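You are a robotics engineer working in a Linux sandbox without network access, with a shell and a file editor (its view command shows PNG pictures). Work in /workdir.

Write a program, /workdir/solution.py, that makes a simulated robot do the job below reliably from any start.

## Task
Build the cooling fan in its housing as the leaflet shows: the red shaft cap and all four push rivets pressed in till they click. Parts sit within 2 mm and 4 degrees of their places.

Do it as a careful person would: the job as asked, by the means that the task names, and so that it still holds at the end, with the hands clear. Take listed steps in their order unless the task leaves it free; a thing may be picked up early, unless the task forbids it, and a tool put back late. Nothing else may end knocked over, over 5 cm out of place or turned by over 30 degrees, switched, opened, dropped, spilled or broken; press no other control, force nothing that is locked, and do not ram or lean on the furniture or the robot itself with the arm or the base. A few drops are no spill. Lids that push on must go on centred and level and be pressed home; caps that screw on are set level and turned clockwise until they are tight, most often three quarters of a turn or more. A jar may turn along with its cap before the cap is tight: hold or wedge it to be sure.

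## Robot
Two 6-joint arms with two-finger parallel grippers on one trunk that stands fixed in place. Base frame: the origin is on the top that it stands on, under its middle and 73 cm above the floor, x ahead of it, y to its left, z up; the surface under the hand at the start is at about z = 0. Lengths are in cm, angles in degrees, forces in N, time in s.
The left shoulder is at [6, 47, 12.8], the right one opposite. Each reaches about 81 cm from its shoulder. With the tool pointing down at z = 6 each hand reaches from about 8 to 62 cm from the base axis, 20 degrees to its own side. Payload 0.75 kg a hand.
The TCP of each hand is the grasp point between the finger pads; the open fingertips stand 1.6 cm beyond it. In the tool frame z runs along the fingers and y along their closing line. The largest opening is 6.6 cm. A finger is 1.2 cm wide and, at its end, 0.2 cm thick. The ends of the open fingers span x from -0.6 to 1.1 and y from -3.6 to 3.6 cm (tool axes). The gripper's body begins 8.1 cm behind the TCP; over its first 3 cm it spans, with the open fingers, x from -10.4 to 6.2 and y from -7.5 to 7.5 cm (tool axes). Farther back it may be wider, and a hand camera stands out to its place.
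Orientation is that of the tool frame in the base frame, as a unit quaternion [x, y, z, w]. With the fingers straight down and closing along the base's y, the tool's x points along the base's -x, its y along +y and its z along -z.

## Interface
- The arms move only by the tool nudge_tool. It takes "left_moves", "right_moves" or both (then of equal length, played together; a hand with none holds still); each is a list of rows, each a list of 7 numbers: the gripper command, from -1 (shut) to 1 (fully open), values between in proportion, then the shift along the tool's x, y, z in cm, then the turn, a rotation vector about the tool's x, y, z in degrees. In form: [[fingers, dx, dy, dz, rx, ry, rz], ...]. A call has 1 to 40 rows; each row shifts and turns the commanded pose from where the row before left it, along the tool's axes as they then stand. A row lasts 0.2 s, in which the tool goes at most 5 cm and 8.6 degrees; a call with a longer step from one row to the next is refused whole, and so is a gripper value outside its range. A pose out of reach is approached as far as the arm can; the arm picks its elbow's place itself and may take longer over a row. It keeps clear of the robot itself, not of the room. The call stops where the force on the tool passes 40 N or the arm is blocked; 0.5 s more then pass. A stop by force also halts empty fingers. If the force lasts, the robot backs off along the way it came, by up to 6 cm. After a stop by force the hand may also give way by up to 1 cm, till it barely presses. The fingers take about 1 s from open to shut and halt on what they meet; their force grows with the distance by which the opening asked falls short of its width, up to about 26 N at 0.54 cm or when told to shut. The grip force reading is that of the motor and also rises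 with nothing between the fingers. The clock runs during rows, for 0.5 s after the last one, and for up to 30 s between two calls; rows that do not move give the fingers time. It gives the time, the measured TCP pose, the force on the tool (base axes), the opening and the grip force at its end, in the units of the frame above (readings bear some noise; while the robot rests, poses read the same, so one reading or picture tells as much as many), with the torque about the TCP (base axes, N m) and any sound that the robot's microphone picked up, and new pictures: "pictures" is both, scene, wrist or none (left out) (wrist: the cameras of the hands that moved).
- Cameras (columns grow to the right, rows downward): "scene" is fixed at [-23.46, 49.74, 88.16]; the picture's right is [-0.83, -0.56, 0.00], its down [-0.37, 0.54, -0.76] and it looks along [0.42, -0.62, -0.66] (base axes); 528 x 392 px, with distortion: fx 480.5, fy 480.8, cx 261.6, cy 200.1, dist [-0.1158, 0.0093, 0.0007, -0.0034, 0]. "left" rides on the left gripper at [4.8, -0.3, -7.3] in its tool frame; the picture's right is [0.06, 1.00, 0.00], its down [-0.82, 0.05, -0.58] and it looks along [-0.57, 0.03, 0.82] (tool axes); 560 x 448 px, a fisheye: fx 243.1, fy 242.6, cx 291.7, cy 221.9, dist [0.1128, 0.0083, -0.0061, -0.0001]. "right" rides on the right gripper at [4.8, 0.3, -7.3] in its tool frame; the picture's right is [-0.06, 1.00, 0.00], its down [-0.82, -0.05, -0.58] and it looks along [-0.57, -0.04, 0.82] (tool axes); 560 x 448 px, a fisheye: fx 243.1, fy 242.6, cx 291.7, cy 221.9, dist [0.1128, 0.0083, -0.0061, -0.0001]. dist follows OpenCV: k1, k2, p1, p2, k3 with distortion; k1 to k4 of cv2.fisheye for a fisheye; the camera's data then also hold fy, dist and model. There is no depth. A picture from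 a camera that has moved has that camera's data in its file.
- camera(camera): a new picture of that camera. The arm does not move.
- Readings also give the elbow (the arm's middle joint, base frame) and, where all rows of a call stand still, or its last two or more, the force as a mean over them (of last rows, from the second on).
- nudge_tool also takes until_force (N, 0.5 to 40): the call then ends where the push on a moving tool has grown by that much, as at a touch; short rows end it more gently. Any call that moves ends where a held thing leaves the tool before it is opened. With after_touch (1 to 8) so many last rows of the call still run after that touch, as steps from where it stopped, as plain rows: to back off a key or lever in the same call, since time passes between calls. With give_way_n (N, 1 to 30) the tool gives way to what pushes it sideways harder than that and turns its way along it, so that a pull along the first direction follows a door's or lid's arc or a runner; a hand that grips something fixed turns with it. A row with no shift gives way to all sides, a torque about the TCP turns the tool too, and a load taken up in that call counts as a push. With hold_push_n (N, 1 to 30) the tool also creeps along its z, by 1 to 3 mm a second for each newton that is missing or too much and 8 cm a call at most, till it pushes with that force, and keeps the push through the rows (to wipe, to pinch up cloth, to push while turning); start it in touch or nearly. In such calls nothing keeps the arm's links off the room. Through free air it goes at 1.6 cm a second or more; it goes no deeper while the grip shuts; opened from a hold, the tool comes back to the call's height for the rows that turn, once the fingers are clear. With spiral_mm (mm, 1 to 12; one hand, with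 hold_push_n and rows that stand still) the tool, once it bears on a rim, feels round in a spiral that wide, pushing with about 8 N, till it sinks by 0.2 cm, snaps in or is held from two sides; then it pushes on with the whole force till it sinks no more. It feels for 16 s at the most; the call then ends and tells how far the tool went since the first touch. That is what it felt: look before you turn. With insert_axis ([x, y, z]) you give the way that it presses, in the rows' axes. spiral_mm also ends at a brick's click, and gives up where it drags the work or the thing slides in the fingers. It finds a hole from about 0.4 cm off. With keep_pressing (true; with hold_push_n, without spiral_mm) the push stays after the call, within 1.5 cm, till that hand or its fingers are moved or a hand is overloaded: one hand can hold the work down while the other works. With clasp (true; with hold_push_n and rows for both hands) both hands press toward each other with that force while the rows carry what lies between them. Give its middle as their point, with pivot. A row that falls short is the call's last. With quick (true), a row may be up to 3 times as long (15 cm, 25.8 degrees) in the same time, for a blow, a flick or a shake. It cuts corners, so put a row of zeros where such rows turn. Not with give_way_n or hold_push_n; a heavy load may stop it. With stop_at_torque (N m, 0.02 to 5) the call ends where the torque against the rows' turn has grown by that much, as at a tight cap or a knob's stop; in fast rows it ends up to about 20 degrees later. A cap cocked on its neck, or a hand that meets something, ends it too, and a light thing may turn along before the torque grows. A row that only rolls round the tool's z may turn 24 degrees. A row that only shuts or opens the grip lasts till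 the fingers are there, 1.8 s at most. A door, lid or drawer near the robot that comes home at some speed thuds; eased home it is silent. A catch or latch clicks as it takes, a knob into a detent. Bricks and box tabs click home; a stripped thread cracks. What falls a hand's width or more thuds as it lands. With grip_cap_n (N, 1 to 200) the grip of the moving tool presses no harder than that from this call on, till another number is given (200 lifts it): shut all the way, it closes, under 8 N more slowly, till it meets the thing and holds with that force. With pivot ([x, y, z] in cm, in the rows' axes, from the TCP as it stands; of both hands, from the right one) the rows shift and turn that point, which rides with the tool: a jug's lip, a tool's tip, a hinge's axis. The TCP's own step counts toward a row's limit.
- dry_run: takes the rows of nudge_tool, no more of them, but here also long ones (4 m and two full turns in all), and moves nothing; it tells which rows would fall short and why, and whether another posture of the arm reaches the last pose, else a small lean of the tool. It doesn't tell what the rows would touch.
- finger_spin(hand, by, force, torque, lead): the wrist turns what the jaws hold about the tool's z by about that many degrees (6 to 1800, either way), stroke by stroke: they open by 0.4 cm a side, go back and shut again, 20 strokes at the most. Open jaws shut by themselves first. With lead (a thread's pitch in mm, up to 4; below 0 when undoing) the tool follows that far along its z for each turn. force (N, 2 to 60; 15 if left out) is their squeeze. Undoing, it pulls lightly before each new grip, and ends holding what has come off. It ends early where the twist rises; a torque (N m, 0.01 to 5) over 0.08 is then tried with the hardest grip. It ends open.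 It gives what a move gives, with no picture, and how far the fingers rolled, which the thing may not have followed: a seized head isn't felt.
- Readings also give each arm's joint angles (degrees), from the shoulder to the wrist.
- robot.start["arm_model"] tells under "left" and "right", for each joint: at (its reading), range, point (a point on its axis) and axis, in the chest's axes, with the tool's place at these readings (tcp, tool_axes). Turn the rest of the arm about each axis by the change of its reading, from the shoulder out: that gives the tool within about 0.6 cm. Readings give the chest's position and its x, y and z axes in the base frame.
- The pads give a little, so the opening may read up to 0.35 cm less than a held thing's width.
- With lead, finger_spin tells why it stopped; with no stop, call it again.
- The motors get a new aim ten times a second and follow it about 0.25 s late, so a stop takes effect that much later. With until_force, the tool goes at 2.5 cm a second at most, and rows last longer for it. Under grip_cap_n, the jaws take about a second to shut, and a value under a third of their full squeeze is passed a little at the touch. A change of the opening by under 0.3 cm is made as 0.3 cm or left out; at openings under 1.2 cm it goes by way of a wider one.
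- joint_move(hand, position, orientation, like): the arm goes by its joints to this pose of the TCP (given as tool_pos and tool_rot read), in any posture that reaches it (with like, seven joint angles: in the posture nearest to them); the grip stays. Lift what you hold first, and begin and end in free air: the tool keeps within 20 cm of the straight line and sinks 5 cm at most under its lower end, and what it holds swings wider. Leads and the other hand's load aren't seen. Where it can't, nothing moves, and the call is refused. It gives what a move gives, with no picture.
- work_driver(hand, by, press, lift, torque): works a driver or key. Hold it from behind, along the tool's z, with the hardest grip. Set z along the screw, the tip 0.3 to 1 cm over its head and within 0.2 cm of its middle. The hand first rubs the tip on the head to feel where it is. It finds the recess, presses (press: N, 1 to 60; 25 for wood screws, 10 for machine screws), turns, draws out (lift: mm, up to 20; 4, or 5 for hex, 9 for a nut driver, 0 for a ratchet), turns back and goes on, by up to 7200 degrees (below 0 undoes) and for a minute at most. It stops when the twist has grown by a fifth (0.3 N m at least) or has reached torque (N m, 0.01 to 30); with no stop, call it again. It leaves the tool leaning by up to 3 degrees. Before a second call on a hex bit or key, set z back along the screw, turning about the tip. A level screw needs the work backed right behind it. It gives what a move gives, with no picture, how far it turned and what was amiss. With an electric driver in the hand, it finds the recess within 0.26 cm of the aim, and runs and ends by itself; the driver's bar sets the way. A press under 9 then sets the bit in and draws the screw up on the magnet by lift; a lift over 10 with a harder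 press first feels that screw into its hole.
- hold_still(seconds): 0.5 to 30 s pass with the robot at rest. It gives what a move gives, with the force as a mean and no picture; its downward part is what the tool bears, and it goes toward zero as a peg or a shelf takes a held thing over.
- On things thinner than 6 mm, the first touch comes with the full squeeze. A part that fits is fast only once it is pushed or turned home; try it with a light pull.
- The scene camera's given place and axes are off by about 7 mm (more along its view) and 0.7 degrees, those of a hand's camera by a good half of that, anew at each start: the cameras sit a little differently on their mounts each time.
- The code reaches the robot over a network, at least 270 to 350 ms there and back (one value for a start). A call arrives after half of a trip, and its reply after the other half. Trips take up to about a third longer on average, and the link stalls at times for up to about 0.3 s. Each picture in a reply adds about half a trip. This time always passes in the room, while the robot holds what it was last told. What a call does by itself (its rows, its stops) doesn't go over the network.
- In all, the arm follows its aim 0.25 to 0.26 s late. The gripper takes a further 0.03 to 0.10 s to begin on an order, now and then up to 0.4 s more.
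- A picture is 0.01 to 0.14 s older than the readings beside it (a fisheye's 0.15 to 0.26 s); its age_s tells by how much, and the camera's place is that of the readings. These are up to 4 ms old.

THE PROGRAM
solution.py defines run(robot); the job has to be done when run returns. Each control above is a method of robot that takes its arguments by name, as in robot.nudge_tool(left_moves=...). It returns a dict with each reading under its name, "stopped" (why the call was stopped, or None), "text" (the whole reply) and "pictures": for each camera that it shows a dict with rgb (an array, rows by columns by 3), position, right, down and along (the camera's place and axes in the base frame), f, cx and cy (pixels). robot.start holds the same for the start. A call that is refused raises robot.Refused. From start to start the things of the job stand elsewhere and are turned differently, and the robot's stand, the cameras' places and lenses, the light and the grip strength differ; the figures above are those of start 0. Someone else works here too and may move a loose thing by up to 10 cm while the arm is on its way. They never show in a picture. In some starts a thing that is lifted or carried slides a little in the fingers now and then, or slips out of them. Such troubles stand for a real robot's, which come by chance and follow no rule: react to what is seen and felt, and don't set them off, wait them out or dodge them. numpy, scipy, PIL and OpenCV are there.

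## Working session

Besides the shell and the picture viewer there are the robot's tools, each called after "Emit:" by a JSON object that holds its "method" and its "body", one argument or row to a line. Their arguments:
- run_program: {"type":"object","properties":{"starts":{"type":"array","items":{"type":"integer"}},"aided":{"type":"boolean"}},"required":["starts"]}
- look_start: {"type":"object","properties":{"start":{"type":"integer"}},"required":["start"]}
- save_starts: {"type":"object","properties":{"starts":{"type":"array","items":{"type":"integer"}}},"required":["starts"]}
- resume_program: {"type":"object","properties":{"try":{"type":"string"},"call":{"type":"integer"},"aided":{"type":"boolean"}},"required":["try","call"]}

Start 0 reads:
t: 0.0
left_tool_pos: [39.44, 47.19, 20.18]
left_tool_rot: [0.0, 1.0, 0.0, -0.01]
left_ft_force: [-0.2, -0.2, -0.4]
left_ft_torque: [0.01, -0.01, -0.01]
left_grip_width: 6.6
left_grasp_force: 0.1
left_joint angles: [-0.3, -3.7, 0.0, 99.4, 0.0, 85.5, -0.4]
left_elbow: [10.0, 47.0, 43.1]
right_tool_pos: [33.55, -46.15, 31.89]
right_tool_rot: [0.0, 1.0, -0.001, -0.009]
right_ft_force: [1.1, -0.6, -0.1]
right_ft_torque: [-0.02, 0.01, 0.0]
right_grip_width: 6.6
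right_grasp_force: 0.0
right_joint angles: [1.8, -12.8, 0.0, 86.4, -0.1, 107.5, 1.8]
right_elbow: [5.11, -47.0, 43.39]
chest position: [0.0, -0.0, 12.8]
chest axes: [[1.0, -0.0002, 0.0], [0.0002, 1.0, 0.0], [0.0, 0.0, 1.0]]
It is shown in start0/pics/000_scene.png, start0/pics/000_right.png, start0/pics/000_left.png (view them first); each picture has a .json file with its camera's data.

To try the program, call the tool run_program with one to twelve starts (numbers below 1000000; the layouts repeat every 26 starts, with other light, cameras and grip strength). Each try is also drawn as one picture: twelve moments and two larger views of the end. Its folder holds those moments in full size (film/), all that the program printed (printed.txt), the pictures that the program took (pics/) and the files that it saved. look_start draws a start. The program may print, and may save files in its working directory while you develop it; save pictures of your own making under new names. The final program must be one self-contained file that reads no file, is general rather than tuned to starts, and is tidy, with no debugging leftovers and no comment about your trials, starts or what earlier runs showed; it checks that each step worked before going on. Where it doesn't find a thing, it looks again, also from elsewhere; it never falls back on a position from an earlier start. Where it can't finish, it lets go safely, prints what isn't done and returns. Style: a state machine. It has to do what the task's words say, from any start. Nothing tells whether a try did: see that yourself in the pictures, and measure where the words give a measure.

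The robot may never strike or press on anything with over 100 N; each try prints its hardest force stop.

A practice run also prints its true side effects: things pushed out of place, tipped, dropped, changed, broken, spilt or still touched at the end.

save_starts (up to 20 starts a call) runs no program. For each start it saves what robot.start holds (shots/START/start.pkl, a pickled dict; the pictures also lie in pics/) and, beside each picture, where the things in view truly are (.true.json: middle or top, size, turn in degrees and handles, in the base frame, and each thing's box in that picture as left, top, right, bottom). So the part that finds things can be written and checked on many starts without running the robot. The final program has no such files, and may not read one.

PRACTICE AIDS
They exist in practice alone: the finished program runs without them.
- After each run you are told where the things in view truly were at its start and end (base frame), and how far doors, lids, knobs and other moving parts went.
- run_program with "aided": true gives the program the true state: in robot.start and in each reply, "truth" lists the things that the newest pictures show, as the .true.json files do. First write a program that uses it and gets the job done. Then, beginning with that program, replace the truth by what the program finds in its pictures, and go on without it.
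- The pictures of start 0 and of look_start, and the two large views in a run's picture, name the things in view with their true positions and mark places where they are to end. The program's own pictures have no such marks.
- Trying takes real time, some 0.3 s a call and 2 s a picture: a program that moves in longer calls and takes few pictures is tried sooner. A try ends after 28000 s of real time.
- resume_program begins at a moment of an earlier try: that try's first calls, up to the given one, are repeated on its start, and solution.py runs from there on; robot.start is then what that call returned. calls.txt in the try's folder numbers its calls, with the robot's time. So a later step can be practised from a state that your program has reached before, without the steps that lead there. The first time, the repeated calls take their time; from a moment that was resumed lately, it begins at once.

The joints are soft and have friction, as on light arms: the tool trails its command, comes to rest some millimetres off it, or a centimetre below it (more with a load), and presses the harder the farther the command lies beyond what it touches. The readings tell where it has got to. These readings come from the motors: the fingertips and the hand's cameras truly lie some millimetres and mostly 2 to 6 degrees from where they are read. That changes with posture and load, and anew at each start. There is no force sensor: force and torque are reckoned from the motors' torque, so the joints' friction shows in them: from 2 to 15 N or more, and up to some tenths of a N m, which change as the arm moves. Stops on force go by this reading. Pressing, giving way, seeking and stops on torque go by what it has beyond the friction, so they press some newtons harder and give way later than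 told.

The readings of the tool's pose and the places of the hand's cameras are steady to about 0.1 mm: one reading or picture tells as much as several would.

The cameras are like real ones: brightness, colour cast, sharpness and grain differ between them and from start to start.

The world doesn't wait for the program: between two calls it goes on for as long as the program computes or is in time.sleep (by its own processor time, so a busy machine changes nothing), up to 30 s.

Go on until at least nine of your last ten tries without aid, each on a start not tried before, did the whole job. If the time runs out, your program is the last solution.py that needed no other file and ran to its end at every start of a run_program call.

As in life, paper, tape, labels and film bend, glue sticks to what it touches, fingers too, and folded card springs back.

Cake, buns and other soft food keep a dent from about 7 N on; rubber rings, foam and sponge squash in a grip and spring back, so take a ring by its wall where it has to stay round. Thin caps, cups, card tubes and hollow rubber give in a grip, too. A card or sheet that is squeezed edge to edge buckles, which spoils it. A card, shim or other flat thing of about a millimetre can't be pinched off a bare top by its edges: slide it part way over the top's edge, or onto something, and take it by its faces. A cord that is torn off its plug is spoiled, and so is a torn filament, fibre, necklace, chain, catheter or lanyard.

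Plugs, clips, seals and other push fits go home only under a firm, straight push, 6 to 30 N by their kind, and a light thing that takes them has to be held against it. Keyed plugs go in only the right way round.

```bash
cd /workdir; ls -laR . | head -50; cat start0/pics/*.json; nproc; python3 -V; pip list 2>/dev/null | head -50
```

```text
.:
total 16
drwxr-xr-x  4 agent agent 4096 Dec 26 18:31 .
drwxr-xr-x 22 root  root  4096 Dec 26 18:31 ..
drwxr-xr-x  2 agent agent 4096 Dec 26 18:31 pics
drwxr-xr-x  3 agent agent 4096 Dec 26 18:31 start0

./pics:
total 8
drwxr-xr-x 2 agent agent 4096 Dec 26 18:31 .
drwxr-xr-x 4 agent agent 4096 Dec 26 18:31 ..

./start0:
total 12
drwxr-xr-x 3 agent agent 4096 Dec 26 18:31 .
drwxr-xr-x 4 agent agent 4096 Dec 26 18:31 ..
drwxr-xr-x 2 agent agent 4096 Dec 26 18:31 pics

./start0/pics:
total 1092
drwxr-xr-x 2 agent agent   4096 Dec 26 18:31 .
drwxr-xr-x 3 agent agent   4096 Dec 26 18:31 ..
-rw-r--r-- 1 agent agent    270 Jan  1  1970 000_left.json
-rw-r--r-- 1 agent agent 416790 Jan  1  1970 000_left.png
-rw-r--r-- 1 agent agent    274 Jan  1  1970 000_right.json
-rw-r--r-- 1 agent agent 389572 Jan  1  1970 000_right.png
-rw-r--r-- 1 agent agent    276 Jan  1  1970 000_scene.json
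-rw-r--r-- 1 agent agent 283973 Jan  1  1970 000_scene.png
{"position": [34.85, 46.85, 27.48], "right": [-0.0591, 0.9983, 0.0014], "down": [0.8286, 0.0482, 0.5578], "along": [0.5567, 0.0341, -0.83], "f": 243.1, "cx": 291.7, "cy": 221.9, "fy": 242.6, "dist": [0.1128, 0.0083, -0.0061, -0.0001], "model": "fisheye", "age_s": 0.178}{"position": [28.95, -45.79, 39.24], "right": [0.0614, 0.9981, -0.0032], "down": [0.8267, -0.049, 0.5606], "along": [0.5594, -0.0371, -0.8281], "f": 243.1, "cx": 291.7, "cy": 221.9, "fy": 242.6, "dist": [0.1128, 0.0083, -0.0061, -0.0001], "model": "fisheye", "age_s": 0.191}{"position": [-23.46, 49.74, 88.16], "right": [-0.8273, -0.5617, 0.0], "down": [-0.3683, 0.5424, -0.7551], "along": [0.4241, -0.6247, -0.6557], "f": 480.5, "cx": 261.6, "cy": 200.1, "fy": 480.8, "dist": [-0.1158, 0.0093, 0.0007, -0.0034, 0], "model": "radial", "age_s": 0.032}2
Python 3.13.15
```

View /workdir/start0/pics/000_scene.png

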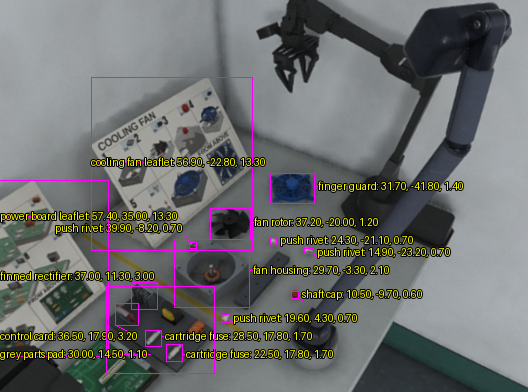

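View /workdir/start0/pics/000_right.png

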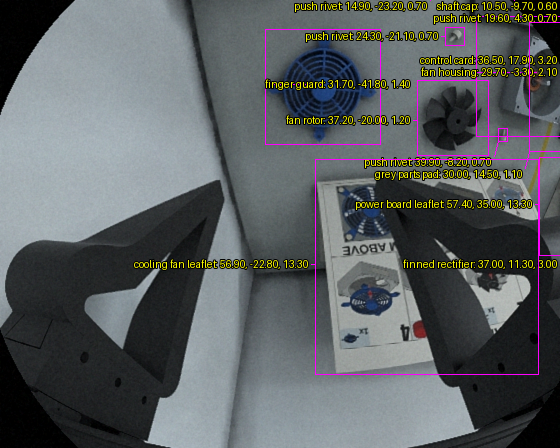

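View /workdir/start0/pics/000_left.png

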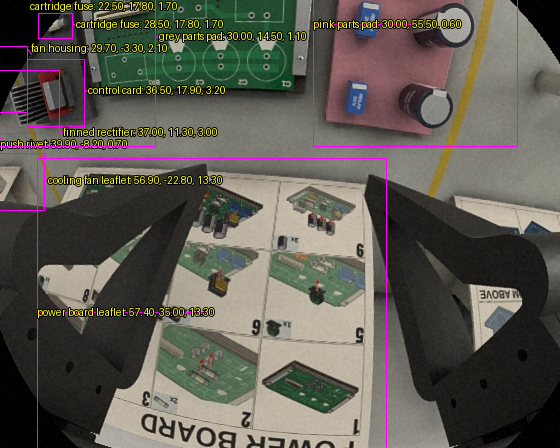

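Emit:
{"method": "save_starts", "body": {
  "starts": [0,1,2,3,4,5,6,7,8,9,10,11,12,13,14,15,16,17,18,19]
}}

```text
shots/0: start.pkl, pics/000_scene.true.json, pics/000_right.true.json, pics/000_left.true.json
shots/1: start.pkl, pics/000_scene.true.json, pics/000_right.true.json, pics/000_left.true.json
shots/2: start.pkl, pics/000_scene.true.json, pics/000_right.true.json, pics/000_left.true.json
shots/3: start.pkl, pics/000_scene.true.json, pics/000_right.true.json, pics/000_left.true.json
shots/4: start.pkl, pics/000_scene.true.json, pics/000_right.true.json, pics/000_left.true.json
shots/5: start.pkl, pics/000_scene.true.json, pics/000_right.true.json, pics/000_left.true.json
shots/6: start.pkl, pics/000_scene.true.json, pics/000_right.true.json, pics/000_left.true.json
shots/7: start.pkl, pics/000_scene.true.json, pics/000_right.true.json, pics/000_left.true.json
shots/8: start.pkl, pics/000_scene.true.json, pics/000_right.true.json, pics/000_left.true.json
shots/9: start.pkl, pics/000_scene.true.json, pics/000_right.true.json, pics/000_left.true.json
shots/10: start.pkl, pics/000_scene.true.json, pics/000_right.true.json, pics/000_left.true.json
shots/11: start.pkl, pics/000_scene.true.json, pics/000_right.true.json, pics/000_left.true.json
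shots/12: start.pkl, pics/000_scene.true.json, pics/000_right.true.json, pics/000_left.true.json
shots/13: start.pkl, pics/000_scene.true.json, pics/000_right.true.json, pics/000_left.true.json
shots/14: start.pkl, pics/000_scene.true.json, pics/000_right.true.json, pics/000_left.true.json
shots/15: start.pkl, pics/000_scene.true.json, pics/000_right.true.json, pics/000_left.true.json
shots/16: start.pkl, pics/000_scene.true.json, pics/000_right.true.json, pics/000_left.true.json
shots/17: start.pkl, pics/000_scene.true.json, pics/000_right.true.json, pics/000_left.true.json
shots/18: start.pkl, pics/000_scene.true.json, pics/000_right.true.json, pics/000_left.true.json
shots/19: start.pkl, pics/000_scene.true.json, pics/000_right.true.json, pics/000_left.true.json
```

Emit:
{"method": "look_start", "body": {
  "start": 1
}}

```text
t: 0.0
left_tool_pos: [39.59, 47.12, 25.62]
left_tool_rot: [0.0, 1.0, 0.0, -0.009]
left_ft_force: [0.1, 0.2, -0.3]
left_ft_torque: [-0.04, 0.0, -0.03]
left_grip_width: 6.61
left_grasp_force: 0.1
left_joint angles: [-0.2, -3.5, 0.0, 88.8, 0.0, 95.9, -0.3]
left_elbow: [10.09, 47.0, 43.09]
right_tool_pos: [34.49, -41.21, 26.33]
right_tool_rot: [-0.001, 1.0, -0.003, -0.01]
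right_ft_force: [0.7, 0.8, -0.2]
right_ft_torque: [0.01, -0.03, -0.01]
right_grip_width: 6.61
right_grasp_force: 0.1
right_joint angles: [11.5, -11.9, 0.0, 96.3, -0.1, 96.8, 11.4]
right_elbow: [5.59, -47.1, 43.4]
chest position: [-0.02, 0.0, 12.8]
chest axes: [[1.0, -0.0002, 0.0], [0.0002, 1.0, 0.0], [0.0, 0.0, 1.0]]
pictures: runs/002_start1/pics/000_scene.png, runs/002_start1/pics/000_right.png, runs/002_start1/pics/000_left.png
```

Emit:
{"method": "save_starts", "body": {
  "starts": [20,21,22,23,24,25]
}}

```text
shots/20: start.pkl, pics/000_scene.true.json, pics/000_right.true.json, pics/000_left.true.json
shots/21: start.pkl, pics/000_scene.true.json, pics/000_right.true.json, pics/000_left.true.json
shots/22: start.pkl, pics/000_scene.true.json, pics/000_right.true.json, pics/000_left.true.json
shots/23: start.pkl, pics/000_scene.true.json, pics/000_right.true.json, pics/000_left.true.json
shots/24: start.pkl, pics/000_scene.true.json, pics/000_right.true.json, pics/000_left.true.json
shots/25: start.pkl, pics/000_scene.true.json, pics/000_right.true.json, pics/000_left.true.json
```

```bash
cd /workdir; ls -R shots/0; cat shots/0/pics/000_scene.true.json; echo; python3 -c "
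import pickle
d=pickle.load(open('shots/0/start.pkl','rb'))
for k,v in d.items():
    if k=='pictures':
        for c,p in v.items(): print(c,{a:(b if a!='rgb' else b.shape) for a,b in p.items()})
    else: print(k,v)
import numpy,scipy,cv2,PIL; print(numpy.__version__,scipy.__version__,cv2.__version__,PIL.__version__)
"; free -g; which gcc cc g++; python3 -c "import matplotlib" ; python3 -c "import torch"; python3 -c "import sklearn"; python3 -c "import numba"
```

```text
shots/0:
pics
start.pkl

shots/0/pics:
000_left.json
000_left.png
000_left.true.json
000_right.json
000_right.png
000_right.true.json
000_scene.json
000_scene.png
000_scene.true.json
{"time_s": 0.0, "things": [{"name": "fan housing", "centre": [29.7, -3.3, 2.1], "size": [12.4, 12.4, 4.2], "yaw": 82.0, "tilt": 0, "foot_top_z": [0.0, 4.2], "box": [174, 239, 249, 307]}, {"name": "fan rotor", "centre": [37.2, -20.0, 1.2], "size": [10.7, 10.8, 2.4], "yaw": -90.0, "tilt": 0, "foot_top_z": [0.0, 2.4], "box": [210, 208, 250, 239]}, {"name": "finger guard", "centre": [31.7, -41.8, 1.4], "size": [11.8, 11.8, 2.7], "yaw": -52.0, "tilt": 0, "foot_top_z": [0.0, 2.7], "box": [270, 173, 314, 203]}, {"name": "shaft cap", "centre": [10.5, -9.7, 0.6], "size": [1.6, 1.6, 1.1], "yaw": 146.0, "tilt": 0, "foot_top_z": [0.0, 1.1], "box": [291, 291, 298, 298]}, {"name": "push rivet", "centre": [24.3, -21.1, 0.7], "size": [1.3, 1.3, 2.1], "yaw": -47.0, "tilt": 90, "foot_top_z": [0.0, 1.3], "box": [270, 237, 276, 245]}, {"name": "push rivet", "centre": [19.6, 4.3, 0.7], "size": [1.3, 1.3, 2.1], "yaw": -92.0, "tilt": 90, "foot_top_z": [0.0, 1.3], "box": [221, 314, 229, 322]}, {"name": "push rivet", "centre": [39.9, -8.2, 0.7], "size": [1.3, 1.3, 2.1], "yaw": -178.0, "tilt": 90, "foot_top_z": [0.0, 1.3], "box": [189, 242, 196, 248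]}, {"name": "push rivet", "centre": [14.9, -23.2, 0.7], "size": [1.3, 1.3, 2.1], "yaw": -159.0, "tilt": 90, "foot_top_z": [0.0, 1.3], "box": [304, 248, 313, 253]}, {"name": "pink parts pad", "centre": [30.0, 55.5, 0.6], "size": [12.0, 21.0, 1.2], "yaw": -90.0, "tilt": 0, "foot_top_z": [0.0, 1.2]}, {"name": "power board leaflet", "centre": [57.4, 35.0, 13.3], "size": [42.0, 19.3, 26.5], "yaw": -90.0, "tilt": 0, "foot_top_z": [0.0, 26.5], "box": [-18, 180, 108, 356]}, {"name": "control card", "centre": [36.5, 17.9, 3.2], "size": [5.4, 1.1, 4.0], "yaw": 180.0, "tilt": 5, "foot_top_z": [1.1, 5.2], "box": [115, 303, 138, 325]}, {"name": "cartridge fuse", "centre": [28.5, 17.8, 1.7], "size": [3.8, 1.0, 1.0], "yaw": -90.0, "tilt": 0, "foot_top_z": [1.2, 2.2], "box": [145, 330, 161, 346]}, {"name": "cartridge fuse", "centre": [22.5, 17.8, 1.7], "size": [3.8, 1.0, 1.0], "yaw": -90.0, "tilt": 0, "foot_top_z": [1.2, 2.2], "box": [166, 344, 182, 361]}, {"name": "grey parts pad", "centre": [30.0, 14.5, 1.1], "size": [12.0, 21.0, 2.1], "yaw": -90.0, "tilt": 0, "foot_top_z": [0.0, 2.1], "box": [106, 286, 214, 373]}, {"name": "finned rectifier", "centre": [37.0, 11.3, 3.0], "size": [5.0, 2.6, 4.5], "yaw": 0.0, "tilt": 0, "foot_top_z": [0.7, 5.2], "box": [131, 282, 157, 309]}, {"name": "cooling fan leaflet", "centre": [56.9, -22.8, 13.3], "size": [42.0, 19.3, 26.5], "yaw": -91.0, "tilt": 0, "foot_top_z": [0.0, 26.5], "box": [91, 77, 252, 250]}]}
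stopped None
text t: 0.0
left_tool_pos: [39.44, 47.19, 20.18]
left_tool_rot: [0.0, 1.0, 0.0, -0.01]
left_ft_force: [-0.2, -0.2, -0.4]
left_ft_torque: [0.01, -0.01, -0.01]
left_grip_width: 6.6
left_grasp_force: 0.1
left_joint angles: [-0.3, -3.7, 0.0, 99.4, 0.0, 85.5, -0.4]
left_elbow: [10.0, 47.0, 43.1]
right_tool_pos: [33.55, -46.15, 31.89]
right_tool_rot: [0.0, 1.0, -0.001, -0.009]
right_ft_force: [1.1, -0.6, -0.1]
right_ft_torque: [-0.02, 0.01, 0.0]
right_grip_width: 6.6
right_grasp_force: 0.0
right_joint angles: [1.8, -12.8, 0.0, 86.4, -0.1, 107.5, 1.8]
right_elbow: [5.11, -47.0, 43.39]
chest position: [0.0, -0.0, 12.8]
chest axes: [[1.0, -0.0002, 0.0], [0.0002, 1.0, 0.0], [0.0, 0.0, 1.0]]
t 0.0
left_tool_pos [39.44, 47.19, 20.18]
left_tool_rot [0.0, 1.0, 0.0, -0.01]
left_ft_force [-0.2, -0.2, -0.4]
left_ft_torque [0.01, -0.01, -0.01]
left_grip_width 6.6
left_grasp_force 0.1
left_joint angles [-0.3, -3.7, 0.0, 99.4, 0.0, 85.5, -0.4]
left_elbow [10.0, 47.0, 43.1]
right_tool_pos [33.55, -46.15, 31.89]
right_tool_rot [0.0, 1.0, -0.001, -0.009]
right_ft_force [1.1, -0.6, -0.1]
right_ft_torque [-0.02, 0.01, 0.0]
right_grip_width 6.6
right_grasp_force 0.0
right_joint angles [1.8, -12.8, 0.0, 86.4, -0.1, 107.5, 1.8]
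right_elbow [5.11, -47.0, 43.39]
chest position [0.0, -0.0, 12.8]
chest axes [[1.0, -0.0002, 0.0], [0.0002, 1.0, 0.0], [0.0, 0.0, 1.0]]
scene {'position': array([-23.46,  49.74,  88.16]), 'right': array([-0.8273, -0.5617,  0.    ]), 'down': array([-0.3683,  0.5424, -0.7551]), 'along': array([ 0.4241, -0.6247, -0.6557]), 'f': 480.5, 'cx': 261.6, 'cy': 200.1, 'fy': 480.8, 'dist': array([-0.1158,  0.0093,  0.0007, -0.0034,  0.    ]), 'model': 'radial', 'age_s': 0.032, 'rgb': (392, 528, 3)}
right {'position': array([ 28.95, -45.79,  39.24]), 'right': array([ 0.0614,  0.9981, -0.0032]), 'down': array([ 0.8267, -0.049 ,  0.5606]), 'along': array([ 0.5594, -0.0371, -0.8281]), 'f': 243.1, 'cx': 291.7, 'cy': 221.9, 'fy': 242.6, 'dist': array([ 1.128e-01,  8.300e-03, -6.100e-03, -1.000e-04]), 'model': 'fisheye', 'age_s': 0.191, 'rgb': (448, 560, 3)}
left {'position': array([34.85, 46.85, 27.48]), 'right': array([-0.0591,  0.9983,  0.0014]), 'down': array([0.8286, 0.0482, 0.5578]), 'along': array([ 0.5567,  0.0341, -0.83  ]), 'f': 243.1, 'cx': 291.7, 'cy': 221.9, 'fy': 242.6, 'dist': array([ 1.128e-01,  8.300e-03, -6.100e-03, -1.000e-04]), 'model': 'fisheye', 'age_s': 0.178, 'rgb': (448, 560, 3)}
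arm_model {'left': {'at': [-0.33, -3.69, 0.0, 99.38, 0.0, 85.54, -0.35], 'range': [[-175.0, 175.0], [-104.0, 70.0], [0.0, 0.0], [2.0, 178.0], [-175.0, 175.0], [-105.0, 126.0], [-175.0, 175.0]], 'point': [[6.0, 47.0, -4.8], [6.0, 47.0, 0.0], [6.0, 47.0, 0.0], [10.01, 47.02, 30.32], [29.91, 47.14, 28.34], [39.86, 47.2, 27.35], [39.64, 47.19, 16.88]], 'axis': [[0.0, 0.0, -1.0], [-0.0058, 1.0, 0.0], [0.0, 0.0, 0.0], [-0.0058, 1.0, 0.0], [-0.9951, -0.0058, 0.0991], [-0.0058, 1.0, 0.0], [0.0215, 0.0001, 0.9998]], 'slides': [False, False, False, False, False, False, False], 'tcp': [39.44, 47.19, 7.38], 'tool_axes': [[-0.9998, -0.0004, 0.0207], [-0.0004, 1.0, -0.0001], [-0.0207, -0.0001, -0.9998]]}, 'right': {'at': [1.83, -12.83, 0.0, 86.42, -0.11, 107.45, 1.78], 'range': [[-175.0, 175.0], [-104.0, 70.0], [0.0, 0.0], [2.0, 178.0], [-175.0, 175.0], [-105.0, 126.0], [-175.0, 175.0]], 'point': [[6.0, -47.0, -4.8], [6.0, -47.0, 0.0], [6.0, -47.0, 0.0], [5.14, -47.03, 30.58], [24.32, -46.41, 36.23], [33.91, -46.11, 39.05], [33.72, -46.13, 28.58]], 'axis': [[0.0, 0.0, 1.0], [-0.032, 0.9995, 0.0], [0.0, 0.0, 0.0], [-0.032, 0.9995, 0.0], [0.9588, 0.0307, 0.2825], [-0.0314, 0.9995, -0.0019], [-0.0182, -0.0025, -0.9998]], 'slides': [False, False, False, False, False, False, False], 'tcp': [33.55, -46.16, 19.08], 'tool_axes': [[-0.9998, 0.0004, 0.0174], [0.0004, 1.0, -0.0025], [-0.0174, -0.0025, -0.9998]]}}
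2.3.5 1.16.1 4.12.0 12.3.0
               total        used        free      shared  buff/cache   available
Mem:               3           0           3           0           0           3
Swap:              0           0           0which: no gcc in (/usr/local/sbin:/usr/local/bin:/usr/sbin:/usr/bin:/sbin:/bin)
which: no cc in (/usr/local/sbin:/usr/local/bin:/usr/sbin:/usr/bin:/sbin:/bin)
which: no g++ in (/usr/local/sbin:/usr/local/bin:/usr/sbin:/usr/bin:/sbin:/bin)
Traceback (most recent call last):
  File "<string>", line 1, in <module>
    import matplotlib
ModuleNotFoundError: No module named 'matplotlib'
Traceback (most recent call last):
  File "<string>", line 1, in <module>
    import torch
ModuleNotFoundError: No module named 'torch'
Traceback (most recent call last):
  File "<string>", line 1, in <module>
    import sklearn
ModuleNotFoundError: No module named 'sklearn'
Traceback (most recent call last):
  File "<string>", line 1, in <module>
    import numba
ModuleNotFoundError: No module named 'numba'
```

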